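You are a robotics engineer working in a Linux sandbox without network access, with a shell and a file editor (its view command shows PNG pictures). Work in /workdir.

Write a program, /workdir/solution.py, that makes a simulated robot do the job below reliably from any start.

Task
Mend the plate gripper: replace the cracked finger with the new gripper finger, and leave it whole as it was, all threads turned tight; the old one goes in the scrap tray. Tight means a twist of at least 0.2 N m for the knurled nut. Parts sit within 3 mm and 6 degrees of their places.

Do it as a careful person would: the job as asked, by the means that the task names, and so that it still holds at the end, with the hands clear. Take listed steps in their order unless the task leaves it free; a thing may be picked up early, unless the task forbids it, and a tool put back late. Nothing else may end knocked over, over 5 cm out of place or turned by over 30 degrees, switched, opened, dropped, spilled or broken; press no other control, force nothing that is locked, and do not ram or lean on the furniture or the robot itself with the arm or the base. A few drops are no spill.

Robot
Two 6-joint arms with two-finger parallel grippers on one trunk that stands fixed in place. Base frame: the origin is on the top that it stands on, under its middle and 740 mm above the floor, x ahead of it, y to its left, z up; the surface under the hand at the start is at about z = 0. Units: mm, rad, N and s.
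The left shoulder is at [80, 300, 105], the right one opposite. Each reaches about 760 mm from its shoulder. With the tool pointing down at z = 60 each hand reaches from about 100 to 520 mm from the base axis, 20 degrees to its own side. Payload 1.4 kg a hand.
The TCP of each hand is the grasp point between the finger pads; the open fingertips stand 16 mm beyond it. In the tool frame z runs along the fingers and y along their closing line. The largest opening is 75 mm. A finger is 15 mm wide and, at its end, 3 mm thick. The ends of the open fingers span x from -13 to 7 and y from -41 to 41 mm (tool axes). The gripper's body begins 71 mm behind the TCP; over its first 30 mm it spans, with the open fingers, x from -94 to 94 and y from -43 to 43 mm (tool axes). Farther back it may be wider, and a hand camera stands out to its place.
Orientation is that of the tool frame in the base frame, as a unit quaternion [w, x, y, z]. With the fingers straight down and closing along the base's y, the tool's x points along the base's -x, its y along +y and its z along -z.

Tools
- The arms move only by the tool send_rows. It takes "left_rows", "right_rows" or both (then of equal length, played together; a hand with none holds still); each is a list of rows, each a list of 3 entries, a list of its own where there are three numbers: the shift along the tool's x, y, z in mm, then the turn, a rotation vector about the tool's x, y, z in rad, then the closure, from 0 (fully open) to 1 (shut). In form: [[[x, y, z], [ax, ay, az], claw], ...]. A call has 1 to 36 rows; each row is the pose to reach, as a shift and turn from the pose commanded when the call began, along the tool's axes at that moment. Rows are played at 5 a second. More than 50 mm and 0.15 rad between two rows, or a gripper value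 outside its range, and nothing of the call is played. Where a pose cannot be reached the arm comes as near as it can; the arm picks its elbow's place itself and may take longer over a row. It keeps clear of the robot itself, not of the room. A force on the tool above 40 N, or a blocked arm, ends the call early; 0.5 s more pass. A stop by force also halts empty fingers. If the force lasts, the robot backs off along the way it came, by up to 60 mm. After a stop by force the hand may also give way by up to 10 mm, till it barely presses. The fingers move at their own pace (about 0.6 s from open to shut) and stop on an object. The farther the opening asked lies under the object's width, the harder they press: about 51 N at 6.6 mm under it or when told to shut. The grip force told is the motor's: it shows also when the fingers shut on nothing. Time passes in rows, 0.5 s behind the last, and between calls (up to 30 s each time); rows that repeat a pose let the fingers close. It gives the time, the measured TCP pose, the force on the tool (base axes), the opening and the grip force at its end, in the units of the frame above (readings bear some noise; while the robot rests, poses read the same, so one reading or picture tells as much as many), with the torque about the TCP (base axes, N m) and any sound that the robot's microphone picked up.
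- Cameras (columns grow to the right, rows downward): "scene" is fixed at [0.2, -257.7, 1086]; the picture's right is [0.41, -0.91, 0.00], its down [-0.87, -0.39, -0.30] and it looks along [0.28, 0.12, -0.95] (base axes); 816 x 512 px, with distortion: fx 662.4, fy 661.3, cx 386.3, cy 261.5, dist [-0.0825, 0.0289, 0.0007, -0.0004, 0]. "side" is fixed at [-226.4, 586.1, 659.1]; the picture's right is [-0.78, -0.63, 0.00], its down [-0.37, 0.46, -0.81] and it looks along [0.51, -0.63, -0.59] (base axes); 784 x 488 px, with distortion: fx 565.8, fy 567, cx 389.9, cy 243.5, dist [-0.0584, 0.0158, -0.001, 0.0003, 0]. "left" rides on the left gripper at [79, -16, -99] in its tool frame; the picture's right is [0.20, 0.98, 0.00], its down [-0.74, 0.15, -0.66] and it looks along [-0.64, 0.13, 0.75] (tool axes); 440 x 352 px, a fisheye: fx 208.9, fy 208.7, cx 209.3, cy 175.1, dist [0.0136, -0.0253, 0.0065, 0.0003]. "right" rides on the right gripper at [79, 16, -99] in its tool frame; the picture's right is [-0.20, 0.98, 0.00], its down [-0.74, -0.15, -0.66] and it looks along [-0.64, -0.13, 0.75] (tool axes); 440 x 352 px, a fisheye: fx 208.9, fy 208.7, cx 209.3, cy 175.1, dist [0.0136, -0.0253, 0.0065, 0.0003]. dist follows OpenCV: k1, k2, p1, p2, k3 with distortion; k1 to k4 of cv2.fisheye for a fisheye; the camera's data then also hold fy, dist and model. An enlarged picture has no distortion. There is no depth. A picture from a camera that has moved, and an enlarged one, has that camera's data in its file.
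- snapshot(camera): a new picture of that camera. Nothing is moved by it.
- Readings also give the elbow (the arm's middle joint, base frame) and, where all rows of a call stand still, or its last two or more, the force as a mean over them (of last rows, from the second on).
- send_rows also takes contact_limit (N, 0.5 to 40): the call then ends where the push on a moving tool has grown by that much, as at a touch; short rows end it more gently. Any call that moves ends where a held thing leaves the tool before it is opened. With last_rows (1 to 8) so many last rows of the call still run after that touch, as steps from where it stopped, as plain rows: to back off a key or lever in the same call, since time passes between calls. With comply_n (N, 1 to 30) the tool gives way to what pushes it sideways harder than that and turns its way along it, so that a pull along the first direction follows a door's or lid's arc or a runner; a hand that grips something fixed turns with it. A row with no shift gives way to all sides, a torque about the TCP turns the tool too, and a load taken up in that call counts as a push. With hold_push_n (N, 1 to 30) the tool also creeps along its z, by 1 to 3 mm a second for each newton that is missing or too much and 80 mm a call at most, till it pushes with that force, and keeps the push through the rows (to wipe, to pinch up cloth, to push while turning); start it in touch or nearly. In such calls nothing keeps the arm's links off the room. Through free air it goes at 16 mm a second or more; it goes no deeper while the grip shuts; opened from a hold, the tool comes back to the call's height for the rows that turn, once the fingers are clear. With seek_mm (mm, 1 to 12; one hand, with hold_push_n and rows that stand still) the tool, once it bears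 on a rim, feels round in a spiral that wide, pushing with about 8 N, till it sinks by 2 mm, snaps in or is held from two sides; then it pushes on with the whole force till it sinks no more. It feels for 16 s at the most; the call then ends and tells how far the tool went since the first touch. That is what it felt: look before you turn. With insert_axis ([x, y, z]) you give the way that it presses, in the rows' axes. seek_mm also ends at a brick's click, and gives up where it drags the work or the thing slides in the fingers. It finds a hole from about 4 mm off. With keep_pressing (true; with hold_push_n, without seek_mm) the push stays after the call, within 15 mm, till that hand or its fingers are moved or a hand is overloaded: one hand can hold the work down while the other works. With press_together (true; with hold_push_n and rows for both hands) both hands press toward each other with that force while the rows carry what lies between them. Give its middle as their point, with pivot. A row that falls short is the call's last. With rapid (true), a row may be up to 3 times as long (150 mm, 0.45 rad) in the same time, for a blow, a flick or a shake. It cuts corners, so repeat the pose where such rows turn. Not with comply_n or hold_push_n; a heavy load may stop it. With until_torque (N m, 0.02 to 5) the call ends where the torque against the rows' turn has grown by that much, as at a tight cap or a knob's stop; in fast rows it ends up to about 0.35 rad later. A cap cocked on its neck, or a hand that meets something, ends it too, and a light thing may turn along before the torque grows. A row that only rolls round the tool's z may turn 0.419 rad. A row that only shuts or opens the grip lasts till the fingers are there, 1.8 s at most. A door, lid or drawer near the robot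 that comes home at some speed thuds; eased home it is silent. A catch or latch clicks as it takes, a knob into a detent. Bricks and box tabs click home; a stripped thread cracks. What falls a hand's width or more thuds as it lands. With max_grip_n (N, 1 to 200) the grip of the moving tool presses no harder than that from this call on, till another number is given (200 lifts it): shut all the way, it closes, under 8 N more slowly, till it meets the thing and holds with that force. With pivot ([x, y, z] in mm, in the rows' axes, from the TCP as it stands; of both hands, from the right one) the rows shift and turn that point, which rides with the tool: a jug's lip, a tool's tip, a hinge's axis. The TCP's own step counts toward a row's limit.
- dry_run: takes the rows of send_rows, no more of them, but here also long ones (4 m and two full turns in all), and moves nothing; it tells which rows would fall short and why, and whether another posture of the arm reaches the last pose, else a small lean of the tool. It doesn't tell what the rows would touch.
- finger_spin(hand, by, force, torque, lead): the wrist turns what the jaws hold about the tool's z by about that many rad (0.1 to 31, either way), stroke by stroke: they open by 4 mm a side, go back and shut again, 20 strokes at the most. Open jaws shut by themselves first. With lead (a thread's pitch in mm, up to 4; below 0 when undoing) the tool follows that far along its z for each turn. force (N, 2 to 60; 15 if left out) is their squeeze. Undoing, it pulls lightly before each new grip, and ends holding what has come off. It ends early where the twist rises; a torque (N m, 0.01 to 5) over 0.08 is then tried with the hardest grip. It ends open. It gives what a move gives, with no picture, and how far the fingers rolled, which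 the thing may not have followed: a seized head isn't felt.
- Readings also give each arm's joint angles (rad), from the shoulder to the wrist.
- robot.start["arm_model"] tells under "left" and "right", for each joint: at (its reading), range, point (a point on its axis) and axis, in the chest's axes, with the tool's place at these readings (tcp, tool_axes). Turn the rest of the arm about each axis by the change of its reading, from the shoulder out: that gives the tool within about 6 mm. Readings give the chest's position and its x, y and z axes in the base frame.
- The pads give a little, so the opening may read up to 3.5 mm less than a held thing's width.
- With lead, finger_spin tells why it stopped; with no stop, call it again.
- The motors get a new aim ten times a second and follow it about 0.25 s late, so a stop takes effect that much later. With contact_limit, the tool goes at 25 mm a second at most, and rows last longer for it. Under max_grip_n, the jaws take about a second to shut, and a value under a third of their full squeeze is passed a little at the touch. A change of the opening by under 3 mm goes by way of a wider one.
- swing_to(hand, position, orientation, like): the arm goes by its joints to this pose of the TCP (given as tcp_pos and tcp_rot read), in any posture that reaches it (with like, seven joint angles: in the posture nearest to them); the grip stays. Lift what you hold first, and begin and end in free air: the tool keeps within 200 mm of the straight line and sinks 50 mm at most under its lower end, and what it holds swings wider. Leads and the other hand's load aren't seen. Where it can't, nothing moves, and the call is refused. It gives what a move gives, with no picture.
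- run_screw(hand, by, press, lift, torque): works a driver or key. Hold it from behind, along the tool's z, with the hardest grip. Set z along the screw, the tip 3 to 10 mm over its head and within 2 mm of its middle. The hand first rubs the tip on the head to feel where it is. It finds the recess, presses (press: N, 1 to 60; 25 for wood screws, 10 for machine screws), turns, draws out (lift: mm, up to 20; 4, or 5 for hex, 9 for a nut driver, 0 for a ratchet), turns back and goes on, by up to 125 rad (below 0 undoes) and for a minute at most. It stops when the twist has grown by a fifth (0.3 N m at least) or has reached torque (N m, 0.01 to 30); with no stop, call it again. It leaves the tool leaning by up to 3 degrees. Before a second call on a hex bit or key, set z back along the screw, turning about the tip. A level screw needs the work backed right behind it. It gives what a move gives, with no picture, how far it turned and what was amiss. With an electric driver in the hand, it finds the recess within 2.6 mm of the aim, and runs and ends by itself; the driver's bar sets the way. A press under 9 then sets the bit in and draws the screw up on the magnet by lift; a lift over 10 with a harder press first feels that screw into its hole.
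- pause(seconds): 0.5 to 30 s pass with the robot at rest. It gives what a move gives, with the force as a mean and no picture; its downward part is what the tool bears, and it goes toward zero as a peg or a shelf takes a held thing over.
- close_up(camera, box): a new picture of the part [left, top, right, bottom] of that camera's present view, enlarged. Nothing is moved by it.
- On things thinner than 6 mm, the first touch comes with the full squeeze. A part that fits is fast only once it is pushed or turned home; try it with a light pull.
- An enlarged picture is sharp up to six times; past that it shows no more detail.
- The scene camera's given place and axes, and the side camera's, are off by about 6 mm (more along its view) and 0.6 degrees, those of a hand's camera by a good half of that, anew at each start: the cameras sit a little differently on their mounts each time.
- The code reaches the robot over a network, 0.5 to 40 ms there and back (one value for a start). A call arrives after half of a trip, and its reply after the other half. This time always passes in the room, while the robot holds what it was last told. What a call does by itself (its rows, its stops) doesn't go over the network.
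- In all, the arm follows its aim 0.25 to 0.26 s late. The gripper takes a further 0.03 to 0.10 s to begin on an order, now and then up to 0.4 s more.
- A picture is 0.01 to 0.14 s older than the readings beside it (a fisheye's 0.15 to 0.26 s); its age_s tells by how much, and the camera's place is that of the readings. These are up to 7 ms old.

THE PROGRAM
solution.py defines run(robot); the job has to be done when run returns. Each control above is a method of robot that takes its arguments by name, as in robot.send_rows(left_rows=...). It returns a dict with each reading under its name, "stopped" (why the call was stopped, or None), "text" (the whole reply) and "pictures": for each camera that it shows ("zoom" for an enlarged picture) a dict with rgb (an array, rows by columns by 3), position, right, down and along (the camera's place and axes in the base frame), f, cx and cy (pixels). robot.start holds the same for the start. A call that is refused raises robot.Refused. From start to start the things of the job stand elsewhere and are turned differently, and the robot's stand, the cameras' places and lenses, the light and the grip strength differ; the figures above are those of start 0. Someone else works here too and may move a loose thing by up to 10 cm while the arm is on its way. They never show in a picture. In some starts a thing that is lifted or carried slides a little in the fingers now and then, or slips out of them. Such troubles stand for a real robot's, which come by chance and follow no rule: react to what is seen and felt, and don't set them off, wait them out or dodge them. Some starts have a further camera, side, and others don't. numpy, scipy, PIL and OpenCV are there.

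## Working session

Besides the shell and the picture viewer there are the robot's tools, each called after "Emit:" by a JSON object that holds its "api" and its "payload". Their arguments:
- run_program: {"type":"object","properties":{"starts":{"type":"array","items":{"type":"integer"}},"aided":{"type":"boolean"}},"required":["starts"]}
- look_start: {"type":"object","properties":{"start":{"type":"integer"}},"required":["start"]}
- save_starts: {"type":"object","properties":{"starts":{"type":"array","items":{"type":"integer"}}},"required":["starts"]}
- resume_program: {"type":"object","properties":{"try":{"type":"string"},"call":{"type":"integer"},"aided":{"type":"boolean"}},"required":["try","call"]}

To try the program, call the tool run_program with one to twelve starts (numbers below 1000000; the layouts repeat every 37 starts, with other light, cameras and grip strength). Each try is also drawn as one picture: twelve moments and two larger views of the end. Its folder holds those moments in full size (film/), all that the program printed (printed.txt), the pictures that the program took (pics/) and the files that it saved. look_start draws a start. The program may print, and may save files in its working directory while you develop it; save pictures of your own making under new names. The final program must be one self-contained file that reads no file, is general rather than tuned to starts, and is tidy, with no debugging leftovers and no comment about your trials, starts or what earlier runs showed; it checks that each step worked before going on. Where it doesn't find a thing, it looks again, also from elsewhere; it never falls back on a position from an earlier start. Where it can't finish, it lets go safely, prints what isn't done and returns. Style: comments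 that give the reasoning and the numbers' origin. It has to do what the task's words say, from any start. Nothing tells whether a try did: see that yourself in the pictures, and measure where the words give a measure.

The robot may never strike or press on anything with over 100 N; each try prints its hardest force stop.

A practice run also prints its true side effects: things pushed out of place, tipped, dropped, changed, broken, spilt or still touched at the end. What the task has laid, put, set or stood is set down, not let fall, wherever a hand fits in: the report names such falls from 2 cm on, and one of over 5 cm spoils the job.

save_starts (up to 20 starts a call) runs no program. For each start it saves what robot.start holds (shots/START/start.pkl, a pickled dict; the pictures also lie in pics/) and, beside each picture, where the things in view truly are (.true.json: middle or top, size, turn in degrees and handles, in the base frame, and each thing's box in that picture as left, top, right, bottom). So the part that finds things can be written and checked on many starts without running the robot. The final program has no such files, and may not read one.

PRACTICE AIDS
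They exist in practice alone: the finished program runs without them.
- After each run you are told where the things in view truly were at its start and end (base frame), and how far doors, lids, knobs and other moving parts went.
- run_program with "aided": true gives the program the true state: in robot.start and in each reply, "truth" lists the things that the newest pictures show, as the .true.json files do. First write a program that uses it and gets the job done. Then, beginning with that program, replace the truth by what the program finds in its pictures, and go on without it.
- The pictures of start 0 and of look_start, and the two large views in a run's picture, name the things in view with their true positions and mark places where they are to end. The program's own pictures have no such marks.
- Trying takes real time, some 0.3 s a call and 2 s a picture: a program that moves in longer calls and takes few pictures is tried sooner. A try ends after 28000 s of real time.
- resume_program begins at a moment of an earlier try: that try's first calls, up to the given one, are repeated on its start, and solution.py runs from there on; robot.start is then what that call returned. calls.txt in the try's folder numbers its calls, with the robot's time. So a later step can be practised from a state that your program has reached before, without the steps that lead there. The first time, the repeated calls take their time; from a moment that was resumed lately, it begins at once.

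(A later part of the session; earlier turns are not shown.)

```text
> stand_down  t=390.8
Not done: the clamp is not fitted; the knurled nut is not known to be tight; the other knurled nut is not known to be tight
t 398.8
calls 209 cpu 85

start 6: the program ran to its end; ended at 409 s after 233 calls; force stops 0; side effects: none; picture: runs/031_start6/film.png
truly, at the start (base frame, mm): gripper finger middle [257.0, 8.0, 42.0], turned 90.0 degrees; finger clamp middle [307.0, 8.0, 52.0], turned -90.0 degrees; gripper finger middle [388.0, -216.0, 23.0], turned -97.0 degrees; finger clamp middle [307.0, -108.0, 52.0], turned -90.0 degrees; knurled nut middle [318.0, 8.0, 65.0], turned -90.0 degrees; knurled nut middle [318.0, -108.0, 65.0], turned -90.0 degrees; cracked finger middle [257.0, -108.0, 42.0], turned -90.0 degrees; scrap top [305.0, 167.0, 4.0], turned -107.0 degrees; spares rest middle [390.0, -216.0, 9.0], turned -97.0 degrees; scrap tray middle [305.0, 167.0, 15.0], turned -107.0 degrees; leaflet middle [600.0, -250.0, 133.0], turned -85.0 degrees
truly, at the end (base frame, mm): gripper finger middle [257.0, 8.0, 42.0], turned 90.0 degrees; finger clamp middle [307.0, 8.0, 52.0], turned -90.0 degrees; gripper finger middle [256.0, -108.0, 42.0], turned -90.0 degrees; finger clamp middle [132.0, -262.0, 5.0], turned -96.0 degrees; knurled nut middle [318.0, 8.0, 65.0], turned -90.0 degrees; knurled nut middle [261.0, -199.0, 9.0], turned -59.0 degrees; cracked finger middle [304.0, 171.0, 10.0], turned -106.0 degrees; scrap top [308.0, 175.0, 4.0], turned -107.0 degrees; scrap tray middle [308.0, 175.0, 15.0], turned -107.0 degrees; spares rest middle [390.0, -216.0, 9.0], turned -97.0 degrees
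33 d [-1.3  0.2  1.8] [-0.3 -1.4  0.3]
   fit055 [201] locate  0.80/882 d [ 1.  -1.7 -0.1] [ 0.   0.1 -0.3]
   fit056 [201] measure new finger 0.88/125 d [-1.   0.2  1.6] [ 0.3 -0.8  0.1]
   fit057 [206] locate  0.81/783 d [ 0.3 -1.1  0.2] [-0.2 -0.1 -0.1]
   fit058 [206] measure new finger 0.91/112 d [-1.1 -0.4  0.6] [-0.5 -0.  -0.2]
  lower right new finger  70.00 63.00 66.50: (True, 't', 379.1, array([ 0.25, -0.57, 24.3 , -0.01, -0.  , -0.01]), ([256.0, -108.0, 66.0], -91.0, 1))
   fit059 [210] locate  0.79/739 d [-0.5  1.1  0.2] [ 0.1 -0.1  0.2]
   fit060 [210] measure new finger 0.93/66 d [ 0.3 -0.   1.1] [-0.3 -1.2  0. ]
  lower right new finger  56.00 31.60 39.60: (True, 't', 384.0, array([-0.09, -0.16,  0.22,  0.  , -0.01, -0.01]), ([256.0, -108.0, 42.0], -90.0, 0))
   fit061 [216] locate  0.76/901 d [-0.3 -1.2  0.7] [-0.1  0.2 -0.1]
   fit062 [216] measure new finger 0.86/155 d [-0.1 -0.   0.2] [ 0.  -0.5 -0.4]
  seated new finger 0.00: (np.True_, array([-0.09, -0.01,  0.16,  0.  , -0.01, -0.01]), ([256.0, -108.0, 42.0], -90.0, 0))
> put_on clamp t=389.9
  plan clamp  0.00: ('right', 'final', array([ 313., -108.,   47.]), 0, 'grip', array([-11. ,   0. ,  16.2,   0. ,   3.1,   0. ]))
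> pick right clamp  t=389.9
   fit063 [221] locate  0.78/456 d [ 1.  -0.6 -0.5] [-0.3 -0.2  0. ]
   fit064 [221] measure clamp 0.08/10 d [11.4 12.4  0. ] [ 0.  -0.1 13.6]
!! Lost clamp in pick expect t 396.4
> review clamp t=396.4
   fit065 [224] confirm leaflet 1.00/82 d [-0.7 -0.4 -0.3] [-0.1  1.1 -0. ]
   fit066 [225] confirm scrap tray 0.72/282 d [ 2.2 -4.9  1.9] [ 1.1  0.1 -0.3]
   fit067 [226] confirm spares rest 0.65/127 d [ 0.1 -0.1 -1. ] [-0.1 -0.3  0. ]
   fit068 [227] confirm knurled nut 0.78/70 d [0.4 2.2 0. ] [ 0.1 -0.2  0.3]
   fit069 [228] confirm cracked finger 0.97/242 d [-0.1 -1.9 -0.2] [-0.9 -0.   0.2]
   fit070 [230] hunt clamp 0.00/0 d [0. 0. 0.] [0. 0. 0.]
   fit071 [231] hunt clamp 0.26/35 d [0. 0. 0.] [0. 0. 0.]
   fit072 [232] hunt clamp 0.85/121 d [0. 0. 0.] [0. 0. 0.]
   fit073 [233] confirm clamp 0.85/121 d [ 0.1 -0.   0.5] [ 0.4  0.1 -0. ]
  find_part clamp : (True, (array([ 126., -262.,    5.]), array([  0.,  -0., 174.])), ([132.0, -262.0, 5.0], -96.0, 0))
> put_on clamp t=403.7
!! Trouble no hand gets at the clamp in plan plan t 403.7
Stopped: no hand gets at the clamp
> stand_down  t=403.7
Not done: the clamp is not fitted; the knurled nut is not known to be tight; the other knurled nut is not known to be tight
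t 403.7
calls 233 cpu 103

start 11: the program ran to its end; ended at 421 s after 163 calls; force stops 0; side effects: none; picture: runs/031_start11/film.png
truly, at the start (base frame, mm): gripper finger middle [207.0, 108.0, 42.0], turned 90.0 degrees; finger clamp middle [257.0, 108.0, 52.0], turned -90.0 degrees; gripper finger middle [114.0, -94.0, 23.0], turned -94.0 degrees; finger clamp middle [257.0, -8.0, 52.0], turned -90.0 degrees; knurled nut middle [268.0, 108.0, 65.0], turned -90.0 degrees; knurled nut middle [268.0, -8.0, 65.0], turned -90.0 degrees; cracked finger middle [207.0, -8.0, 42.0], turned -90.0 degrees; scrap top [265.0, 225.0, 4.0], turned -92.0 degrees; leaflet middle [531.0, -111.0, 133.0], turned -103.0 degrees; scrap tray middle [265.0, 225.0, 15.0], turned -92.0 degrees; spares rest middle [116.0, -95.0, 9.0], turned -94.0 degrees
truly, at the end (base frame, mm): gripper finger middle [207.0, 108.0, 42.0], turned 90.0 degrees; finger clamp middle [257.0, 108.0, 52.0], turned -90.0 degrees; gripper finger middle [114.0, -94.0, 23.0], turned -94.0 degrees; finger clamp middle [344.0, -90.0, 5.0], turned -91.0 degrees; knurled nut middle [268.0, 108.0, 65.0], turned -90.0 degrees; knurled nut middle [261.0, -90.0, 9.0], turned 93.0 degrees; cracked finger middle [282.0, 183.0, 17.0], turned -96.0 degrees; scrap top [266.0, 224.0, 4.0], turned -92.0 degrees; scrap tray middle [266.0, 224.0, 15.0], turned -92.0 degrees; spares rest middle [116.0, -95.0, 9.0], turned -94.0 degrees
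 clamp 0.89/106 d [ 0.  -0.1 -0. ] [ 0.  -0.1 -0. ]
   fit027 [128] locate  0.63/244 d [-0.1  0.  -1.7] [ 0.7 -0.7 -0. ]
   fit028 [128] measure clamp 0.89/116 d [-0.8 -1.7  1.2] [-0.1 -0.5 -0.6]
> scrap  t=284.1
  plan cracked finger  10.00: ('left', 'final', array([319., 212.,   4.]), -1, 'grip', array([-57.5,  -2. ,   8.4,   0. ,   3.1,   0. ]))
> pick left cracked finger  t=284.1
   fit029 [130] calibrate_eye  1.00/134 d [ 3.4  1.  -2.6] [-0.1  0.2 -0. ]
   fit030 [133] locate  0.75/547 d [ 7.7 17.4  2.7] [ 0.3 -0.3  3.6]
   fit031 [138] locate  0.76/824 d [-0.3 -1.6  0.2] [-0.2 -0.2  0.1]
   fit032 [138] measure cracked finger 0.85/186 d [ 0.3 -0.   0.1] [-1.2 -0.3 -0.2]
   fit033 [145] locate  0.80/910 d [-0.9 -0.1  1. ] [-0.2  0.3  0. ]
   fit034 [145] measure cracked finger 0.86/160 d [-0.4 -1.4 -0. ] [ 0.3  0.  -1.6]
   [146] ('send_rows', 323.1, ['heard: thud', 'stopped in row 19 (left hand): the held thing left the tool; the commanded pose is now the measured one'])
!! Lost cracked finger in scrap send t 323.8
> review cracked finger t=323.8
   fit035 [150] confirm leaflet 1.00/79 d [-0.9 -0.3 -1.6] [-0.2  1.8 -0.1]
   fit036 [151] confirm scrap tray 0.67/263 d [ 0.5 -1.2  0.3] [ 0.5  1.3 -0.6]
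   fit037 [152] confirm spares rest 0.78/101 d [-0.1 -0.  -0.3] [-0.   0.2 -0. ]
   fit038 [153] confirm knurled nut 0.71/67 d [ 2.4 -2.6  0. ] [ 0.1 -0.1  0.3]
   fit039 [154] confirm clamp 0.87/153 d [-1.5  0.8  0.9] [-0.3 -0.4 -0.1]
   fit040 [155] confirm new finger 0.68/206 d [-0.   0.2 -0.5] [ 0.7 -0.1  0.1]
   fit041 [157] hunt cracked finger 0.32/70 d [0. 0. 0.] [0. 0. 0.]
   fit042 [158] confirm cracked finger 0.25/70 d [10.   5.6 -9.3] [-0.   0.   0.2]
   fit043 [159] hunt cracked finger 0.76/110 d [0. 0. 0.] [0. 0. 0.]
   fit044 [160] confirm cracked finger 0.32/89 d [-4.8  3.8 -8.3] [0.1 1.  0.6]
   fit045 [161] hunt cracked finger 0.25/63 d [0. 0. 0.] [0. 0. 0.]
   fit046 [162] hunt cracked finger 0.38/72 d [0. 0. 0.] [0. 0. 0.]
   fit047 [163] confirm cracked finger 0.34/81 d [ 9.8  3.7 -5.7] [0.2 1.  0.7]
  find_part cracked finger : (False, False, ([282.0, 183.0, 17.0], -96.0, 66))
!! Trouble the cracked finger was not found again in review review t 330.4
Stopped: the cracked finger was not found again
> stand_down  t=330.4
Not done: the cracked finger is not in the tray; the new finger is not fitted; the clamp is not fitted; the knurled nut is not known to be tight; the other knurled nut is not known to be tight
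t 330.4
calls 163 cpu 170

start 18: the program ran to its end; ended at 861 s after 494 calls; force stops 0; side effects: none; picture: runs/031_start18/film.png
truly, at the start (base frame, mm): gripper finger middle [257.0, 8.0, 42.0], turned 90.0 degrees; finger clamp middle [307.0, 8.0, 52.0], turned -90.0 degrees; gripper finger middle [165.0, -178.0, 23.0], turned -112.0 degrees; finger clamp middle [307.0, -108.0, 52.0], turned -90.0 degrees; knurled nut middle [318.0, 8.0, 65.0], turned -90.0 degrees; knurled nut middle [318.0, -108.0, 65.0], turned -90.0 degrees; cracked finger middle [257.0, -108.0, 42.0], turned -90.0 degrees; scrap top [217.0, 164.0, 4.0], turned -115.0 degrees; leaflet middle [586.0, -241.0, 133.0], turned -98.0 degrees; scrap tray middle [217.0, 164.0, 15.0], turned -115.0 degrees; spares rest middle [166.0, -179.0, 9.0], turned -112.0 degrees
truly, at the end (base frame, mm): gripper finger middle [257.0, 8.0, 42.0], turned 90.0 degrees; finger clamp middle [307.0, 8.0, 52.0], turned -90.0 degrees; gripper finger middle [256.0, -108.0, 42.0], turned -90.0 degrees; finger clamp middle [307.0, -108.0, 52.0], turned -88.0 degrees; knurled nut middle [318.0, 8.0, 65.0], turned -109.0 degrees; knurled nut middle [318.0, -108.0, 65.0], turned 134.0 degrees; cracked finger middle [216.0, 160.0, 10.0], turned 50.0 degrees; scrap top [212.0, 159.0, 4.0], turned -115.0 degrees; spares rest middle [166.0, -179.0, 9.0], turned -112.0 degrees; scrap tray middle [212.0, 159.0, 15.0], turned -115.0 degrees
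0.15 w 25.5
    swing to -0.38: yaw -0.37 h 3.7 dz 0.1 M -0.12 w 25.5
    swing to -0.44: yaw -0.42 h 3.7 dz -0.1 M -0.11 w 25.5
    swing to -0.49: yaw -0.47 h 3.7 dz 0.0 M -0.08 w 25.5
    swing to -0.54: yaw -0.52 h 3.7 dz -0.2 M -0.15 w 25.5
    swing to -0.59: yaw -0.58 h 3.7 dz 0.1 M -0.14 w 25.5
  tighten -0.06 0.40 6.00: 0.08 h3.7
    swing to -1.37: yaw -1.36 h 3.7 dz -0.6 M -0.10 w 25.5
    swing to -1.37: yaw -1.36 h 3.1 dz -0.8 M -0.11 w 25.4
   [428] tq
    swing to -1.37: yaw -1.28 h 2.5 dz -1.0 M -0.11 w 25.7
    swing to -1.34: yaw -1.33 h 2.5 dz 0.5 M -0.09 w 25.7
    swing to -1.39: yaw -1.38 h 2.5 dz -0.1 M -0.14 w 25.6
    swing to -1.44: yaw -1.42 h 2.5 dz -0.2 M -0.13 w 25.7
  tighten -0.11 0.40 6.00: 0.02 h2.5
    swing to -1.37: yaw -1.36 h 1.9 dz -1.1 M -0.14 w 25.9
   fit114 [443] locate  0.62/321 d [ 0.2 -0.3 -0.2] [ 0. -0. -0.]
   [447] tq
    swing to -1.37: yaw -1.06 h 1.2 dz -1.0 M -0.11 w 25.8
    swing to -1.13: yaw -1.11 h 1.2 dz 0.5 M -0.08 w 25.8
    swing to -1.17: yaw -1.15 h 1.2 dz -0.1 M -0.14 w 25.8
    swing to -1.22: yaw -1.20 h 1.2 dz -0.1 M -0.17 w 25.8
    swing to -1.27: yaw -1.26 h 1.2 dz -0.1 M -0.13 w 25.8
    swing to -1.32: yaw -1.31 h 1.2 dz 0.1 M -0.14 w 25.8
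    swing to -1.38: yaw -1.36 h 1.2 dz 0.0 M -0.14 w 25.8
  tighten -0.08 0.40 6.00: 0.06 h1.2
    swing to -1.37: yaw -1.35 h 0.6 dz -1.2 M -0.17 w 25.4
   [466] tq
    swing to -1.37: yaw 0.98 h 0.0 dz 0.7 M 0.01 w 25.2
    swing to 0.92: yaw 0.97 h 0.0 dz -0.5 M -0.55 w 25.2
  tighten -0.09 0.40 6.00: 0.45 h0.0
   fit115 [474] locate  0.78/562 d [-1.6 -1.1  1.1] [-0.1  0.4  0.1]
   fit116 [474] measure knurled nut 0.75/69 d [-0.2  0.1  1.3] [-0.2 -0.8 -0. ]
  seated knurled nut: (np.True_, array([-0.23,  0.14,  1.33, -0.  , -0.01, -0.  ]), ([318.0, -108.0, 65.0], 134.0, 0))
> check_other_nut  t=818.8
  widest_stroke left: [-1.5  1.1]
  widest_stroke right: [-1.   2.8]
   fit117 [478] locate  0.80/436 d [0.4 3.5 1.2] [-0.3 -0.4  0.4]
   fit118 [481] locate  0.73/372 d [-0.2 -1.   0.4] [-0.6 -0.1 -0.1]
    swing to 2.55: yaw 2.56 h 0.0 dz -0.1 M -0.22 w 25.9
    swing to 2.49: yaw 2.50 h 0.0 dz 0.2 M -0.27 w 25.9
    swing to 2.43: yaw 2.44 h 0.0 dz -0.2 M -0.24 w 25.9
    swing to 2.37: yaw 2.39 h 0.0 dz 0.1 M -0.31 w 25.9
    swing to 2.31: yaw 2.33 h 0.0 dz -0.2 M -0.33 w 25.9
    swing to 2.24: yaw 2.28 h 0.0 dz 0.0 M -0.35 w 25.9
  tighten -0.09 0.30 6.00: 0.26 h0.0
> stand_down  t=847.1
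The plate gripper is mended.
t 860.7
calls 494 cpu 137

start 21: the program ran to its end; ended at 309 s after 152 calls; force stops 0; side effects: none; picture: runs/031_start21/film.png
truly, at the start (base frame, mm): gripper finger middle [157.0, -42.0, 42.0], turned 90.0 degrees; finger clamp middle [207.0, -42.0, 52.0], turned -90.0 degrees; gripper finger middle [312.0, -261.0, 23.0], turned -103.0 degrees; finger clamp middle [207.0, -158.0, 52.0], turned -90.0 degrees; knurled nut middle [218.0, -42.0, 65.0], turned -90.0 degrees; knurled nut middle [218.0, -158.0, 65.0], turned -90.0 degrees; cracked finger middle [157.0, -158.0, 42.0], turned -90.0 degrees; scrap top [191.0, 141.0, 4.0], turned -60.0 degrees; leaflet middle [529.0, -362.0, 133.0], turned -92.0 degrees; spares rest middle [314.0, -261.0, 9.0], turned -103.0 degrees; scrap tray middle [191.0, 141.0, 15.0], turned -60.0 degrees
truly, at the end (base frame, mm): gripper finger middle [157.0, -42.0, 42.0], turned 90.0 degrees; finger clamp middle [207.0, -42.0, 52.0], turned -90.0 degrees; gripper finger middle [312.0, -261.0, 23.0], turned -103.0 degrees; finger clamp middle [206.0, -332.0, 5.0], turned -60.0 degrees; knurled nut middle [218.0, -42.0, 65.0], turned -90.0 degrees; knurled nut middle [181.0, -252.0, 9.0], turned -104.0 degrees; cracked finger middle [156.0, -158.0, 42.0], turned -90.0 degrees; scrap top [191.0, 141.0, 4.0], turned -60.0 degrees; spares rest middle [314.0, -261.0, 9.0], turned -103.0 degrees; scrap tray middle [191.0, 141.0, 15.0], turned -60.0 degrees; leaflet middle [529.0, -362.0, 133.0], turned -92.0 degrees
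 M 0.07 w 25.3
    swing to 2.62: yaw 2.60 h 6.2 dz 4.2 M 0.08 w 25.7
   fit013 [102] locate  0.80/407 d [ 0.4 -0.3  0.1] [-0.1  0.  -0. ]
    swing to 2.62: yaw 2.60 h 6.2 dz 8.7 M 0.11 w 25.5
   fit014 [110] locate  0.69/477 d [-0.6 -0.9  0. ] [ 0.2  0.4 -0.3]
   fit015 [110] measure knurled nut 0.82/72 d [ 0.4 -0.8 -0.1] [-0.1 -0.5 -0.1]
> set_aside knurled nut t=246.0
  plan knurled nut  10.00: ('right', 'final', array([ 180., -260.,    0.]), -165, 'grip', array([-0.3,  0.8, 16. , -1.9, -2.5,  0. ]))
> lay right knurled nut  t=246.0
   fit016 [114] locate  0.59/245 d [ 2.3 -1.5 -0.4] [ 0.1 -0.3 -0.3]
   fit017 [114] measure knurled nut 0.71/66 d [-0.1  0.1  0.2] [0.  0.5 0. ]
   fit018 [121] locate  0.62/275 d [-0.1 -2.4  0.7] [0.2 0.1 0.5]
   fit019 [121] measure knurled nut 0.62/61 d [ 0.5 -2.6  0.5] [-0.5 -0.  -0.5]
> set_aside clamp t=260.3
  plan clamp  10.00: ('right', 'final', array([ 210., -335.,    0.]), 29, 'grip', array([-11. ,   0. ,  16.2,   0. ,   3.1,   0. ]))
> pick right clamp  t=260.3
   fit020 [126] locate  0.85/739 d [-2.1  2.8 -1.3] [0.3 0.7 0.1]
   fit021 [126] measure clamp 0.83/91 d [-0.3 -0.1  1. ] [-0.1 -0.4  0.1]
   fit022 [137] locate  0.83/627 d [-0.8  0.2  0.9] [-0.1  0.2  0.3]
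   fit023 [137] measure clamp 0.90/107 d [ 0.  -0.  -0.6] [ 1.  -0.5  0.7]
> lay right clamp  t=283.4
   [138] ('send_rows', 288.4, ["right hand out of reach, approached as far as the arm can: row 16 (row 16: the arm would meet the robot's body; short by 9.0 mm and 0.0 rad)"])
   REFUSED swing_to it found no way there; nothing moved
Stopped: it found no way there; nothing moved
> stand_down  t=288.4
> set_aside clamp t=288.4
  plan clamp  10.00: ('right', 'final', array([ 210., -335.,    0.]), 29, 'grip', array([-11.4,   0.4,  14.1,  -0. ,  -3.1,   0. ]))
> lay right clamp  t=288.4
   fit024 [143] locate  0.61/319 d [-0.1 -2.4 -3.4] [-0.3  0.1 -0.7]
   fit025 [143] measure clamp 0.86/101 d [ 0.1 -0.1 -0.1] [ 0.1 -0.3  0. ]
   [144] ('send_rows', 295.7, ["right hand out of reach, approached as far as the arm can: row 3 (row 3: the arm would meet the robot's body; short by 8.0 mm and 0.0 rad)"])
   fit026 [151] locate  0.66/380 d [ 0.5 -1.1  0.9] [-0.1  0.1 -0.2]
   fit027 [151] measure clamp 0.79/136 d [ 4.5 -2.4  1. ] [ 0.3 -0.5  1.6]
Not done: the cracked finger is not in the tray; the new finger is not fitted; the clamp is not fitted; the knurled nut is not known to be tight; the other knurled nut is not known to be tight
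t 308.5
calls 152 cpu 52

start 22: the program ran to its end; ended at 1502 s after 916 calls; force stops 0; side effects: none; picture: runs/031_start22/film.png
truly, at the start (base frame, mm): gripper finger middle [207.0, 8.0, 42.0], turned 90.0 degrees; finger clamp middle [257.0, 8.0, 52.0], turned -90.0 degrees; gripper finger middle [275.0, -216.0, 23.0], turned -90.0 degrees; finger clamp middle [257.0, -108.0, 52.0], turned -90.0 degrees; knurled nut middle [268.0, 8.0, 65.0], turned -90.0 degrees; knurled nut middle [268.0, -108.0, 65.0], turned -90.0 degrees; cracked finger middle [207.0, -108.0, 42.0], turned -90.0 degrees; scrap top [242.0, 148.0, 4.0], turned -76.0 degrees; leaflet middle [528.0, -241.0, 133.0], turned -102.0 degrees; spares rest middle [276.0, -216.0, 9.0], turned -90.0 degrees; scrap tray middle [242.0, 148.0, 15.0], turned -76.0 degrees
truly, at the end (base frame, mm): gripper finger middle [207.0, 8.0, 42.0], turned 90.0 degrees; finger clamp middle [257.0, 8.0, 52.0], turned -90.0 degrees; gripper finger middle [207.0, -108.0, 42.0], turned -90.0 degrees; finger clamp middle [257.0, -108.0, 52.0], turned -91.0 degrees; knurled nut middle [268.0, 8.0, 65.0], turned -90.0 degrees; knurled nut middle [268.0, -108.0, 65.0], turned -109.0 degrees; cracked finger middle [240.0, 147.0, 10.0], turned -74.0 degrees; scrap top [243.0, 140.0, 4.0], turned -75.0 degrees; spares rest middle [276.0, -216.0, 9.0], turned -90.0 degrees; scrap tray middle [243.0, 140.0, 15.0], turned -75.0 degrees; leaflet middle [528.0, -241.0, 133.0], turned -102.0 degrees
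,  2.45,  0.01,  0.01, -0.  ]), ([268.0, -108.0, 66.0], 12.0, 0))
   fit222 [864] locate  0.79/672 d [-0.7 -0.7 -0.2] [ 0.1  0.2 -0.1]
   fit223 [864] measure knurled nut 0.74/58 d [-0.1 -0.2 -4.3] [ 0.6 -0.3  0. ]
  seated knurled nut 6.20: (np.True_, array([-0.08, -0.17,  1.91,  0.01, -0.01,  0.  ]), ([268.0, -108.0, 66.0], 12.0, 0))
> do_up_nut  t=1399.7
  widest_stroke right: [-1.2  2.7]
  widest_stroke left: [0 0]
   fit224 [868] locate  0.80/427 d [3.8 1.3 1.1] [-0.2 -0.5 -0.2]
   fit225 [872] locate  0.68/409 d [-0.7  0.   0.6] [-0.8  0.5  0.5]
   fit226 [875] locate  0.65/338 d [ 0.7 -0.7  0.7] [-0.7  0.2  0.2]
   [878] ('send_rows', 1434.2, ['stopped in row 33 (right hand): the held thing left the tool; the commanded pose is now the measured one'])
    swing to -1.24: yaw -0.91 h 6.2 dz -2.6 M -0.07 w 0.0
    swing to -0.97: yaw -0.98 h 6.2 dz 0.1 M -0.07 w 0.0
    swing to -1.04: yaw -1.05 h 6.2 dz -0.5 M -0.09 w 0.0
    swing to -1.11: yaw -1.11 h 6.2 dz 0.1 M -0.07 w 0.0
    swing to -1.17: yaw -1.18 h 6.2 dz 0.0 M -0.08 w 0.0
    swing to -1.24: yaw -1.25 h 6.2 dz 0.3 M -0.04 w 0.0
    swing to -1.31: yaw -1.32 h 6.2 dz -0.0 M -0.09 w 0.0
  tighten -0.06 0.40 6.00: 0.04 h6.2
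   [891] ('send_rows', 1455.4, ['stopped in row 15 (right hand): the held thing left the tool; the commanded pose is now the measured one'])
    swing to -1.24: yaw 1.22 h 5.6 dz -0.7 M -0.06 w 0.1
    swing to 1.16: yaw 1.18 h 5.6 dz -0.2 M -0.12 w 0.1
    swing to 1.11: yaw 1.13 h 5.6 dz 0.2 M -0.07 w 0.1
    swing to 1.07: yaw 1.09 h 5.6 dz 0.5 M -0.13 w 0.1
    swing to 1.02: yaw 1.04 h 5.6 dz 0.8 M -0.04 w 0.1
    swing to 0.98: yaw 0.99 h 5.6 dz -0.4 M -0.08 w 0.1
    swing to 0.93: yaw 0.95 h 5.6 dz -0.0 M -0.09 w 0.1
  tighten -0.10 0.40 6.00: -0.01 h5.6
    swing to -1.24: yaw -1.23 h 5.6 dz -1.6 M -0.11 w 0.1
   [905] ('send_rows', 1481.9, ['stopped in row 12 (right hand): the held thing left the tool; the commanded pose is now the measured one'])
    swing to -1.24: yaw 1.38 h 5.0 dz -0.7 M 0.01 w 0.1
    swing to 1.32: yaw 1.34 h 5.0 dz 1.0 M -0.06 w 0.1
    swing to 1.28: yaw 1.30 h 5.0 dz -0.3 M -0.09 w 0.1
    swing to 1.24: yaw 1.26 h 5.0 dz -0.1 M -0.13 w 0.1
    swing to 1.20: yaw 1.22 h 5.0 dz 0.4 M -0.10 w 0.1
    swing to 1.16: yaw 1.17 h 5.0 dz -0.2 M -0.09 w 0.1
    swing to 1.11: yaw 1.13 h 5.0 dz -0.1 M -0.13 w 0.1
  tighten -0.12 0.40 6.00: 0.01 h5.0
    swing to -1.24: yaw -1.23 h 5.0 dz -1.7 M -0.09 w 0.1
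DEV TIME CAP
t 1501.8
calls 916 cpu 184

start 24: the program ran to its end; ended at 401 s after 226 calls; force stops 0; side effects: none; picture: runs/031_start24/film.png
truly, at the start (base frame, mm): gripper finger middle [207.0, 58.0, 42.0], turned 90.0 degrees; finger clamp middle [257.0, 58.0, 52.0], turned -90.0 degrees; gripper finger middle [199.0, -123.0, 23.0], turned -91.0 degrees; finger clamp middle [257.0, -58.0, 52.0], turned -90.0 degrees; knurled nut middle [268.0, 58.0, 65.0], turned -90.0 degrees; knurled nut middle [268.0, -58.0, 65.0], turned -90.0 degrees; cracked finger middle [207.0, -58.0, 42.0], turned -90.0 degrees; scrap top [289.0, 208.0, 4.0], turned -113.0 degrees; leaflet middle [433.0, -341.0, 133.0], turned -94.0 degrees; scrap tray middle [289.0, 208.0, 15.0], turned -113.0 degrees; spares rest middle [201.0, -123.0, 9.0], turned -91.0 degrees
truly, at the end (base frame, mm): gripper finger middle [207.0, 58.0, 42.0], turned 90.0 degrees; finger clamp middle [257.0, 58.0, 52.0], turned -90.0 degrees; gripper finger middle [206.0, -58.0, 42.0], turned -89.0 degrees; finger clamp middle [159.0, -273.0, 5.0], turned -72.0 degrees; knurled nut middle [268.0, 58.0, 65.0], turned -90.0 degrees; knurled nut middle [269.0, -203.0, 9.0], turned -55.0 degrees; cracked finger middle [286.0, 205.0, 10.0], turned -112.0 degrees; scrap top [286.0, 201.0, 4.0], turned -113.0 degrees; leaflet middle [433.0, -341.0, 133.0], turned -94.0 degrees; scrap tray middle [286.0, 201.0, 15.0], turned -113.0 degrees; spares rest middle [201.0, -123.0, 9.0], turned -91.0 degrees
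sure new finger 0.81/76 d [0.2 0.4 0. ] [-0.2 -0.4  0.5]
  lower right new finger  56.00 31.60 39.60: (True, 't', 367.1, array([-0.08,  0.12,  0.21, -0.01,  0.  ,  0.01]), ([206.0, -58.0, 42.0], -89.0, 1))
   fit055 [199] locate  0.70/787 d [-0.8 -0.4  0.7] [-0.2  0.   0. ]
   fit056 [199] measure new finger 0.86/131 d [-0.1  0.3  0.2] [-0.2 -0.   0.5]
  seated new finger 0.00: (np.True_, array([-0.06,  0.33,  0.25, -0.  , -0.  ,  0.01]), ([206.0, -58.0, 42.0], -89.0, 0))
> put_on clamp t=373.2
  plan clamp  0.00: ('right', 'final', array([277., -72.,  47.]), 0, 'grip', array([-11. ,   0. ,  16.2,   0. ,   3.1,   0. ]))
> pick right clamp  t=373.2
   fit057 [204] locate  0.71/349 d [ 0.8 -3.1 -2.2] [-0.8 -0.1 -0.3]
   fit058 [204] measure clamp 0.07/10 d [11.5 15.9 -0.1] [ 0.1  0.  17.1]
!! Lost clamp in pick expect t 380.2
> review clamp t=380.2
   fit059 [207] confirm leaflet 1.00/122 d [ 0.1 -0.4  0.5] [-0.1  1.  -0. ]
   fit060 [208] confirm scrap tray 0.72/274 d [ 0.3 -8.6 -0.8] [-0.2  0.6  0. ]
   fit061 [209] confirm spares rest 0.65/128 d [ 0.1 -0.  -0.6] [-0.3 -0.4 -0. ]
   fit062 [210] confirm knurled nut 0.71/68 d [-0.3 -2.4  0. ] [-0.1 -0.1 -0.1]
   fit063 [211] confirm cracked finger 0.94/293 d [ 0.4 -1.3  0.9] [ 0.2 -0.5 -0. ]
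   fit064 [213] hunt clamp 0.00/0 d [0. 0. 0.] [0. 0. 0.]
   fit065 [214] hunt clamp 0.29/28 d [0. 0. 0.] [0. 0. 0.]
   fit066 [215] hunt clamp 0.28/39 d [0. 0. 0.] [0. 0. 0.]
   fit067 [216] hunt clamp 0.45/26 d [0. 0. 0.] [0. 0. 0.]
   fit068 [217] confirm clamp 0.17/29 d [ 13.3  -2.2 -11.4] [-1.2 -1.3 -0.9]
   fit069 [218] hunt clamp 0.53/77 d [0. 0. 0.] [0. 0. 0.]
   fit070 [219] confirm clamp 0.27/22 d [2.1 2.9 4.8] [-0.  -0.2  0.1]
   fit071 [220] hunt clamp 0.67/50 d [0. 0. 0.] [0. 0. 0.]
   fit072 [221] confirm clamp 0.17/17 d [-1.1  3.7 -6.3] [-0.1 -0.  -0. ]
   fit073 [222] hunt clamp 0.46/57 d [0. 0. 0.] [0. 0. 0.]
   fit074 [223] confirm clamp 0.37/50 d [0.3 1.8 1.3] [0.8 0.  0. ]
   fit075 [224] hunt clamp 0.50/59 d [0. 0. 0.] [0. 0. 0.]
   fit076 [225] confirm clamp 0.33/46 d [ 1.4 -0.1  0.1] [ 0.9 -0.5  0.9]
   fit077 [226] hunt clamp 0.17/20 d [0. 0. 0.] [0. 0. 0.]
  find_part clamp : (False, False, ([257.0, 58.0, 52.0], -90.0, 0))
!! Trouble the clamp was not found again in review review t 387.4
Stopped: the clamp was not found again
> stand_down  t=387.4
Not done: the clamp is not fitted; the knurled nut is not known to be tight; the other knurled nut is not known to be tight
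t 387.4
calls 226 cpu 107

start 27: the program ran to its end; ended at 909 s after 522 calls; force stops 0; side effects: none; picture: runs/031_start27/film.png
truly, at the start (base frame, mm): gripper finger middle [257.0, 108.0, 42.0], turned 90.0 degrees; finger clamp middle [307.0, 108.0, 52.0], turned -90.0 degrees; gripper finger middle [358.0, -111.0, 23.0], turned -129.0 degrees; finger clamp middle [307.0, -8.0, 52.0], turned -90.0 degrees; knurled nut middle [318.0, 108.0, 65.0], turned -90.0 degrees; knurled nut middle [318.0, -8.0, 65.0], turned -90.0 degrees; cracked finger middle [257.0, -8.0, 42.0], turned -90.0 degrees; scrap top [402.0, 222.0, 4.0], turned -106.0 degrees; scrap tray middle [402.0, 222.0, 15.0], turned -106.0 degrees; leaflet middle [613.0, -271.0, 133.0], turned -95.0 degrees; spares rest middle [359.0, -112.0, 9.0], turned -129.0 degrees
truly, at the end (base frame, mm): gripper finger middle [256.0, 108.0, 42.0], turned 90.0 degrees; finger clamp middle [307.0, 108.0, 52.0], turned -90.0 degrees; gripper finger middle [256.0, -9.0, 42.0], turned -89.0 degrees; finger clamp middle [307.0, -8.0, 52.0], turned -89.0 degrees; knurled nut middle [318.0, 108.0, 65.0], turned -108.0 degrees; knurled nut middle [318.0, -8.0, 65.0], turned -53.0 degrees; cracked finger middle [395.0, 220.0, 10.0], turned -103.0 degrees; scrap top [399.0, 216.0, 4.0], turned -104.0 degrees; scrap tray middle [399.0, 216.0, 15.0], turned -104.0 degrees
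 M -0.15 w 25.6
    swing to -1.02: yaw -1.03 h 2.0 dz -0.1 M -0.13 w 25.6
    swing to -1.09: yaw -1.09 h 2.0 dz -0.4 M -0.14 w 25.6
  tighten -0.07 0.40 6.00: 0.07 h2.0
   fit102 [455] locate  0.61/322 d [ 0.4 -0.2  0. ] [-0.2  0.1  0.1]
    swing to -1.04: yaw -1.03 h 1.4 dz -0.3 M -0.06 w 25.2
   [465] tq
    swing to -1.04: yaw -0.63 h 0.8 dz -0.5 M -0.02 w 25.5
    swing to -0.69: yaw -0.68 h 0.8 dz -0.6 M -0.12 w 25.5
    swing to -0.75: yaw -0.73 h 0.8 dz 1.2 M -0.11 w 25.4
    swing to -0.80: yaw -0.79 h 0.8 dz -0.0 M -0.14 w 25.4
    swing to -0.86: yaw -0.85 h 0.8 dz -0.1 M -0.14 w 25.4
    swing to -0.92: yaw -0.90 h 0.8 dz -0.1 M -0.11 w 25.4
    swing to -0.97: yaw -0.96 h 0.8 dz 0.0 M -0.13 w 25.4
  tighten -0.06 0.40 6.00: 0.08 h0.8
   [478] tq
    swing to -1.04: yaw -0.12 h 0.2 dz -0.1 M -0.06 w 25.8
    swing to -0.18: yaw -0.15 h 0.2 dz -0.6 M -0.32 w 25.8
    swing to -0.23: yaw -0.20 h 0.2 dz 1.1 M -0.34 w 25.8
    swing to -0.28: yaw -0.24 h 0.2 dz -0.0 M -0.39 w 25.8
    swing to -0.33: yaw -0.28 h 0.2 dz 0.1 M -0.38 w 25.8
    swing to -0.37: yaw -0.34 h 0.2 dz -0.0 M -0.42 w 25.8
    swing to -0.43: yaw -0.38 h 0.2 dz -0.0 M -0.44 w 25.8
  tighten -0.09 0.40 6.00: 0.36 h0.2
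    swing to -1.04: yaw -0.97 h 0.2 dz -0.9 M -0.68 w 25.7
   [492] tq
    swing to -1.04: yaw 1.74 h 0.0 dz 0.3 M 0.00 w 25.2
    swing to 1.68: yaw 1.73 h 0.0 dz 0.4 M -0.43 w 25.2
    swing to 1.63: yaw 1.68 h 0.0 dz -1.0 M -0.40 w 24.8
    swing to 1.59: yaw 1.64 h 0.0 dz 0.1 M -0.48 w 24.5
  tighten -0.07 0.40 6.00: 0.41 h0.0
   fit103 [502] locate  0.79/656 d [ 1.  -5.4  2.3] [-0.2  0.  -0.2]
   fit104 [502] measure knurled nut 0.82/58 d [-0.1  0.1  0.4] [ 0.2 -0.6  0.1]
  seated knurled nut: (np.True_, array([-0.11,  0.07,  0.44,  0.  , -0.01,  0.  ]), ([318.0, -8.0, 65.0], -53.0, 0))
> check_other_nut  t=870.0
  widest_stroke left: [-1.5  1.3]
  widest_stroke right: [0 0]
   fit105 [507] locate  0.83/533 d [ 2.1 -1.3 -2.2] [-0.1  0.1  0.1]
   fit106 [510] locate  0.82/489 d [ 0.8  1.7 -1.4] [ 0.3 -0.   0.1]
    swing to 1.04: yaw 1.05 h 0.0 dz -0.0 M -0.17 w 25.8
    swing to 0.99: yaw 1.01 h 0.0 dz -0.0 M -0.22 w 25.8
    swing to 0.93: yaw 0.95 h 0.0 dz -0.1 M -0.21 w 25.8
    swing to 0.88: yaw 0.90 h 0.0 dz 0.3 M -0.31 w 25.8
    swing to 0.82: yaw 0.84 h 0.0 dz -0.1 M -0.30 w 25.8
    swing to 0.76: yaw 0.79 h 0.0 dz 0.1 M -0.30 w 25.8
  tighten -0.07 0.30 6.00: 0.22 h0.0
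> stand_down  t=903.5
The plate gripper is mended.
t 909.1
calls 522 cpu 114

start 35: the program ran to its end; ended at 402 s after 201 calls; force stops 0; side effects: none; picture: runs/031_start35/film.png
truly, at the start (base frame, mm): gripper finger middle [207.0, 108.0, 42.0], turned 90.0 degrees; finger clamp middle [257.0, 108.0, 52.0], turned -90.0 degrees; gripper finger middle [206.0, -119.0, 23.0], turned -123.0 degrees; finger clamp middle [257.0, -8.0, 52.0], turned -90.0 degrees; knurled nut middle [268.0, 108.0, 65.0], turned -90.0 degrees; knurled nut middle [268.0, -8.0, 65.0], turned -90.0 degrees; cracked finger middle [207.0, -8.0, 42.0], turned -90.0 degrees; scrap top [361.0, 268.0, 4.0], turned -61.0 degrees; scrap tray middle [361.0, 268.0, 15.0], turned -61.0 degrees; spares rest middle [207.0, -120.0, 9.0], turned -123.0 degrees; leaflet middle [509.0, -106.0, 133.0], turned -111.0 degrees
truly, at the end (base frame, mm): gripper finger middle [207.0, 108.0, 42.0], turned 90.0 degrees; finger clamp middle [257.0, 108.0, 52.0], turned -90.0 degrees; gripper finger middle [213.0, -116.0, 16.0], turned 26.0 degrees; finger clamp middle [126.0, -254.0, 5.0], turned -123.0 degrees; knurled nut middle [268.0, 108.0, 65.0], turned -90.0 degrees; knurled nut middle [316.0, -93.0, 9.0], turned -60.0 degrees; cracked finger middle [362.0, 266.0, 10.0], turned -60.0 degrees; scrap top [365.0, 261.0, 4.0], turned -61.0 degrees; scrap tray middle [365.0, 261.0, 15.0], turned -61.0 degrees; spares rest middle [207.0, -120.0, 9.0], turned -123.0 degrees
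0.3]
   fit034 [158] measure cracked finger 0.76/144 d [-1.1 -1.6  0.4] [ 0.1 -0.1 -1.8]
   fit035 [161] measure scrap tray 0.78/243 d [ 9.9 -4.4 -1. ] [ 0.9 -1.2  0.3]
> lay left cracked finger  t=329.9
   fit036 [164] measure cracked finger 0.68/145 d [-0.1  0.4  0.7] [0.3 0.3 0.3]
   fit037 [170] measure cracked finger 0.75/141 d [-1.4 -3.2 -1.7] [-0.5  1.2  0.6]
> put_on new finger t=341.0
  plan new finger  0.00: ('right', 'final', array([271., -14.,  37.]), 0, 'grip', array([-57.5,  -2. ,   8.4,   0. ,   3.1,   0. ]))
> pick right new finger  t=341.0
   fit038 [176] locate  0.72/393 d [-0.4 -1.4 -1.4] [-0.5 -0.5  0.1]
   fit039 [176] measure new finger 0.86/160 d [0.2 0.7 0.6] [ 0.2 -0.3 -0.2]
   fit040 [184] locate  0.70/360 d [-0.1 -0.7  0.4] [-0.3 -0.3  0.1]
   fit041 [184] measure new finger 0.86/125 d [ 0.1 -0.7  0.9] [ 0.  -0.1 -1. ]
> insert right new finger  t=363.6
   [185] ('send_rows', 367.4, ['stopped in row 10 (right hand): the held thing left the tool; the commanded pose is now the measured one'])
!! Lost new finger in insert send t 368.2
> review new finger t=368.2
   fit042 [189] confirm leaflet 1.00/118 d [ 0.1 -0.1 -0. ] [-0.1  1.  -0.1]
   fit043 [190] confirm scrap tray 0.67/281 d [-8.9 -3.8  3. ] [ 0.2  0.8 -0.1]
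   fit044 [191] confirm spares rest 0.80/123 d [ 0.1  0.1 -0.4] [ 0.2  0.1 -0. ]
   fit045 [192] confirm knurled nut 0.65/62 d [ 0.5 -1.9  0. ] [-0.1 -0.   0. ]
   fit046 [193] confirm clamp 0.00/0 d [-0.6 -7.7  0. ] [ 0.  0. -0.]
   fit047 [194] confirm cracked finger 0.95/195 d [-5.4  6.7 -0.3] [-0.3  0.   0.1]
   fit048 [196] hunt clamp 0.00/0 d [0. 0. 0.] [0. 0. 0.]
   fit049 [197] hunt clamp 1.00/126 d [0. 0. 0.] [0. 0. 0.]
   fit050 [198] confirm clamp 1.00/126 d [-0.1  0.   0.9] [0.1 0.2 0. ]
  find_part clamp : (True, (array([ 128., -259.,    5.]), array([  0.,  -0., 147.])), ([126.0, -254.0, 5.0], -123.0, 0))
   fit051 [200] hunt new finger 0.84/171 d [0. 0. 0.] [0. 0. 0.]
   fit052 [201] confirm new finger 0.91/185 d [-1.   0.2  1.8] [0.2 0.4 0.2]
  find_part new finger : (True, (array([ 216., -122.,   16.]), array([89., 19., 22.])), ([213.0, -116.0, 16.0], 26.0, 90))
> put_on new finger t=375.5
!! Trouble the new finger lies the wrong way up in put_on put_on t 375.5
Stopped: the new finger lies the wrong way up
> stand_down  t=375.5
Not done: the new finger is not fitted; the clamp is not fitted; the knurled nut is not known to be tight; the other knurled nut is not known to be tight
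t 375.5
calls 201 cpu 103

start 36: the program ran to its end; ended at 324 s after 131 calls; force stops 0; side effects: none; picture: runs/031_start36/film.png
truly, at the start (base frame, mm): gripper finger middle [157.0, 8.0, 42.0], turned 90.0 degrees; finger clamp middle [207.0, 8.0, 52.0], turned -90.0 degrees; gripper finger middle [223.0, -233.0, 23.0], turned -90.0 degrees; finger clamp middle [207.0, -108.0, 52.0], turned -90.0 degrees; knurled nut middle [218.0, 8.0, 65.0], turned -90.0 degrees; knurled nut middle [218.0, -108.0, 65.0], turned -90.0 degrees; cracked finger middle [157.0, -108.0, 42.0], turned -90.0 degrees; scrap top [237.0, 180.0, 4.0], turned -73.0 degrees; spares rest middle [224.0, -233.0, 9.0], turned -90.0 degrees; leaflet middle [451.0, -390.0, 133.0], turned -96.0 degrees; scrap tray middle [237.0, 180.0, 15.0], turned -73.0 degrees
truly, at the end (base frame, mm): gripper finger middle [157.0, 8.0, 42.0], turned 90.0 degrees; finger clamp middle [207.0, 8.0, 52.0], turned -90.0 degrees; gripper finger middle [223.0, -233.0, 23.0], turned -90.0 degrees; finger clamp middle [433.0, -101.0, 5.0], turned -92.0 degrees; knurled nut middle [218.0, 8.0, 65.0], turned -90.0 degrees; knurled nut middle [202.0, -310.0, 9.0], turned -81.0 degrees; cracked finger middle [156.0, -108.0, 42.0], turned -90.0 degrees; scrap top [237.0, 180.0, 4.0], turned -73.0 degrees; spares rest middle [224.0, -233.0, 9.0], turned -90.0 degrees; leaflet middle [451.0, -390.0, 133.0], turned -96.0 degrees; scrap tray middle [237.0, 180.0, 15.0], turned -73.0 degrees
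 yaw 2.80 h 0.0 dz 2.4 M 0.10 w 25.7
    swing to 2.82: yaw 2.80 h 0.6 dz 1.1 M 0.09 w 25.3
    swing to 2.82: yaw 2.79 h 1.2 dz 1.0 M 0.06 w 25.8
    swing to 2.82: yaw 2.80 h 1.9 dz 0.9 M 0.07 w 25.4
   fit013 [56] locate  0.77/373 d [-0.8  0.6  0.5] [ 0.   0.1 -0.1]
    swing to 2.82: yaw 2.79 h 2.5 dz 2.4 M 0.09 w 25.5
    swing to 2.82: yaw 2.79 h 3.1 dz 1.2 M 0.10 w 25.9
    swing to 2.82: yaw 2.81 h 3.7 dz 1.3 M 0.10 w 25.2
    swing to 2.82: yaw 2.79 h 4.3 dz 1.2 M 0.07 w 26.1
   fit014 [79] locate  0.77/374 d [-1.   1.   0.2] [-0.1  0.   0.2]
    swing to 2.82: yaw 2.79 h 5.0 dz 2.0 M 0.07 w 25.1
    swing to 2.82: yaw 2.80 h 5.6 dz 4.0 M 0.02 w 25.6
   fit015 [92] locate  0.70/449 d [ 0.9 -4.1  1.7] [-0.3 -0.6 -0.7]
   fit016 [92] measure knurled nut 0.74/70 d [ 1.3 -2.2  0.1] [-0.4 -0.5 -0.1]
> set_aside knurled nut t=239.9
  plan knurled nut  10.00: ('right', 'final', array([ 200., -320.,    0.]), 166, 'grip', array([-1.1,  2.1, 20.6, -1.6, -2.7, -0. ]))
> lay right knurled nut  t=239.9
   fit017 [95] measure knurled nut 0.59/57 d [-0.2  0.2  0.3] [-0.1  0.5  0. ]
   fit018 [101] measure knurled nut 0.59/59 d [ 4.  -0.4  0.3] [-0.2 -0.3  1.2]
> set_aside clamp t=254.6
  plan clamp  10.00: ('right', 'final', array([ 431., -100.,    0.]), 0, 'grip', array([-11. ,   0. ,  16.2,   0. ,   3.1,   0. ]))
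> pick right clamp  t=254.6
   fit019 [106] locate  0.85/726 d [-1.4  2.  -2. ] [0.1 0.5 0.4]
   fit020 [106] measure clamp 0.89/85 d [-0.1  0.1  0.9] [-0.1 -0.1  0. ]
   fit021 [115] locate  0.81/618 d [ 0.2 -1.6  0.9] [-0.2  0.2 -0.1]
   fit022 [115] measure clamp 0.95/112 d [-1.2  0.2  0.1] [ 0.7 -0.5  0.2]
> lay right clamp  t=275.6
   fit023 [118] measure clamp 0.93/112 d [ 0.3 -0.2 -0.4] [ 0.2 -0.3 -0.1]
   fit024 [124] measure clamp 0.97/133 d [-1.4 -0.1 -1. ] [ 0.1  0.4 -1.5]
> scrap  t=289.7
  plan cracked finger  10.00: ('left', 'final', array([282., 193.,   4.]), 17, 'grip', array([-57.5,  -2. ,   8.4,   0. ,   3.1,   0. ]))
> pick left cracked finger  t=289.7
   fit025 [126] calibrate_eye  1.00/128 d [-4.5  1.  -2.9] [ 0.2 -0.   0. ]
   fit026 [129] locate  0.74/604 d [17.2  2.   6.1] [ 0.7 -1.4 -3.1]
!! Trouble the left hand has no free way in pick travel t 313.3
Stopped: the left hand has no free way
> stand_down  t=313.3
Not done: the cracked finger is not in the tray; the new finger is not fitted; the clamp is not fitted; the knurled nut is not known to be tight; the other knurled nut is not known to be tight
t 323.6
calls 131 cpu 104
```

```bash
cd /workdir; python3 w/sm.py 031_start3/ 2>/dev/null; python3 w/sm.py 031_start3 | cut -c1-420 | head -22; python3 w/sm.py 031_start22 | cut -c1-330 | head -14; grep -c "left the tool" runs/031_*/printed.txt | tr '\n' ' '
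```

```text
===== cal.pkl
===== 031_start3
survey  t=0
undo_nut  t=31.5 {015 meanut 0.56}
set_aside nut t=236.5 l {019 meanut 0.56}
set_aside clamp t=249.8 l
scrap  t=284.2 l
put_on new finger t=324.0 l lo[-0.2 -0.8 25.9] {056 loc 0.52} {057 loc 0.52} lo[-0.4 0.2 1.7] se[0.1 -0.3 0.0]
put_on clamp t=394.7 l lo[-1.1 -0.6 15.2] lo[-0.9 -0.5 -0.3] se[0.1 0.0 0.7]
put_on nut t=437.4 l {078 meanut 0.53} lo[0.1 -0.1 5.6] se[0.1 -0.1 5.4]
do_up_nut  t=474.7 T0.03 h6.2 T0.04 h5.7 T0.02 h4.7 T0.01 h4.2 T0.01 h3.7 T0.04 h3.2 T0.04 h2.7 T0.07 h1.3 T0.02 h0.8 T0.32 h0.3 T0.02 h0.0 |  [491] ('send_rows', 802.7, ['stopped in row 14 (left hand): the held thing left the tool; the commanded pose is now the measured one']) T0.01 h0.0 |  [505] ('send_rows', 827.0, ['stopped in row 13 (left hand): the held thing left the tool; the commanded pose is now the measure
undo_nut  t=901.0 |  [565] ('send_rows', 922.8, ['stopped in row 11 (left hand): the held thing left the tool; the commanded pose is now the measured one']) |  [571] ('send_rows', 931.9, ['stopped in row 11 (left hand): the held thing left the tool; the commanded pose is now the measured one']) {102 meanut 0.04}
put_on nut t=939.5 l {104 meanut 0.16} {106 meanut 0.45} {108 meanut 0.33} {110 meanut 0.53} {112 meanut 0.17} {114 meanut 0.28} {116 meanut 0.30} lo!FALSE[-2.5 2.7 13.0]
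set_aside nut t=980.1 l {118 meanut 0.14} {120 meanut 0.16} | !! Lost nut in lay expect t 992.6
review nut t=992.6 |  find_part nut : (True, (([374., 376., 51.]), ([-150., -63., -74.])), ([417.0, 160.0, 65.0], 169.0, 0))
put_on nut t=1009.6 | !! Trouble the nut lies the wrong way up in put_on put_on t 1009.6 | Stopped: the nut lies the wrong way up
stand_down  t=1009.6 | Not done: the nut is not known to be tight; the other nut is not known to be tight | t 1009.6 | calls 642 cpu 140
===== 031_start35
survey  t=0
undo_nut  t=40.2
set_aside nut t=236.0 r {015 loc 0.39} {016 loc 0.39} {018 loc 0.39} {019 loc 0.39}
set_aside clamp t=250.9 r
scrap  t=292.0 l
===== 031_start22
survey  t=0
undo_nut  t=50.9
set_aside nut t=233.2 r
set_aside clamp t=248.0 r
scrap  t=285.2 l | !! Lost cracked finger in pick send t 318.7
review cracked finger t=318.7 |  [147] ('send_rows', 319.4, ['stopped in row 1 (left hand): the held thing left the tool; the commanded pose is now the measured one']) |  find_part cracked finger : (True, (([ 198., -115., 41.]), ([1., 0., 0.])), ([206.0, -109.0, 42.0], -89.0, 0))
scrap  t=328.3 l
put_on new finger t=377.6 r lo[-0.1 0.0 26.3] lo[0.6 -0.2 0.4] se[0.5 0.2 0.6]
put_on clamp t=445.7 r lo[0.6 0.3 19.0] lo[-0.4 -0.4 0.6] se[-0.1 -0.4 1.7]
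put_on nut t=503.8 r lo[0.2 0.8 6.2] se[-0.1 -0.1 7.2]
do_up_nut  t=573.8 T0.02 h6.2 T0.09 h5.6 T-0.02 h5.0 T-0.00 h5.0 T0.05 h4.3 T-0.00 h4.3 T0.05 h3.7 T0.03 h3.7 T0.07 h3.1 T0.03 h1.9 T0.02 h1.9 T0.00 h1.2 T-0.00 h0.6 |  [535] ('send_rows', 905.8, ['stopped in row 26 (right hand): the held thing left the tool; the commanded pose is now the measured one']) T0.02 h0.0 |  [549] ('se
undo_nut  t=1007.8 | !! Lost nut in undo_nut close_on t 1031.1
review nut t=1031.1 |  find_part nut : (True, (([ 259., -115., 66.]), ([ 0., 0., -0.])), ([268.0, -108.0, 65.0], -110.0, 0))
runs/031_start0/printed.txt:3 runs/031_start11/printed.txt:1 runs/031_start18/printed.txt:0 runs/031_start21/printed.txt:0 runs/031_start22/printed.txt:9 runs/031_start24/printed.txt:0 runs/031_start27/printed.txt:1 runs/031_start28/printed.txt:0 runs/031_start3/printed.txt:6 runs/031_start35/printed.txt:1 runs/031_start36/printed.txt:0 runs/031_start6/printed.txt:0 
```

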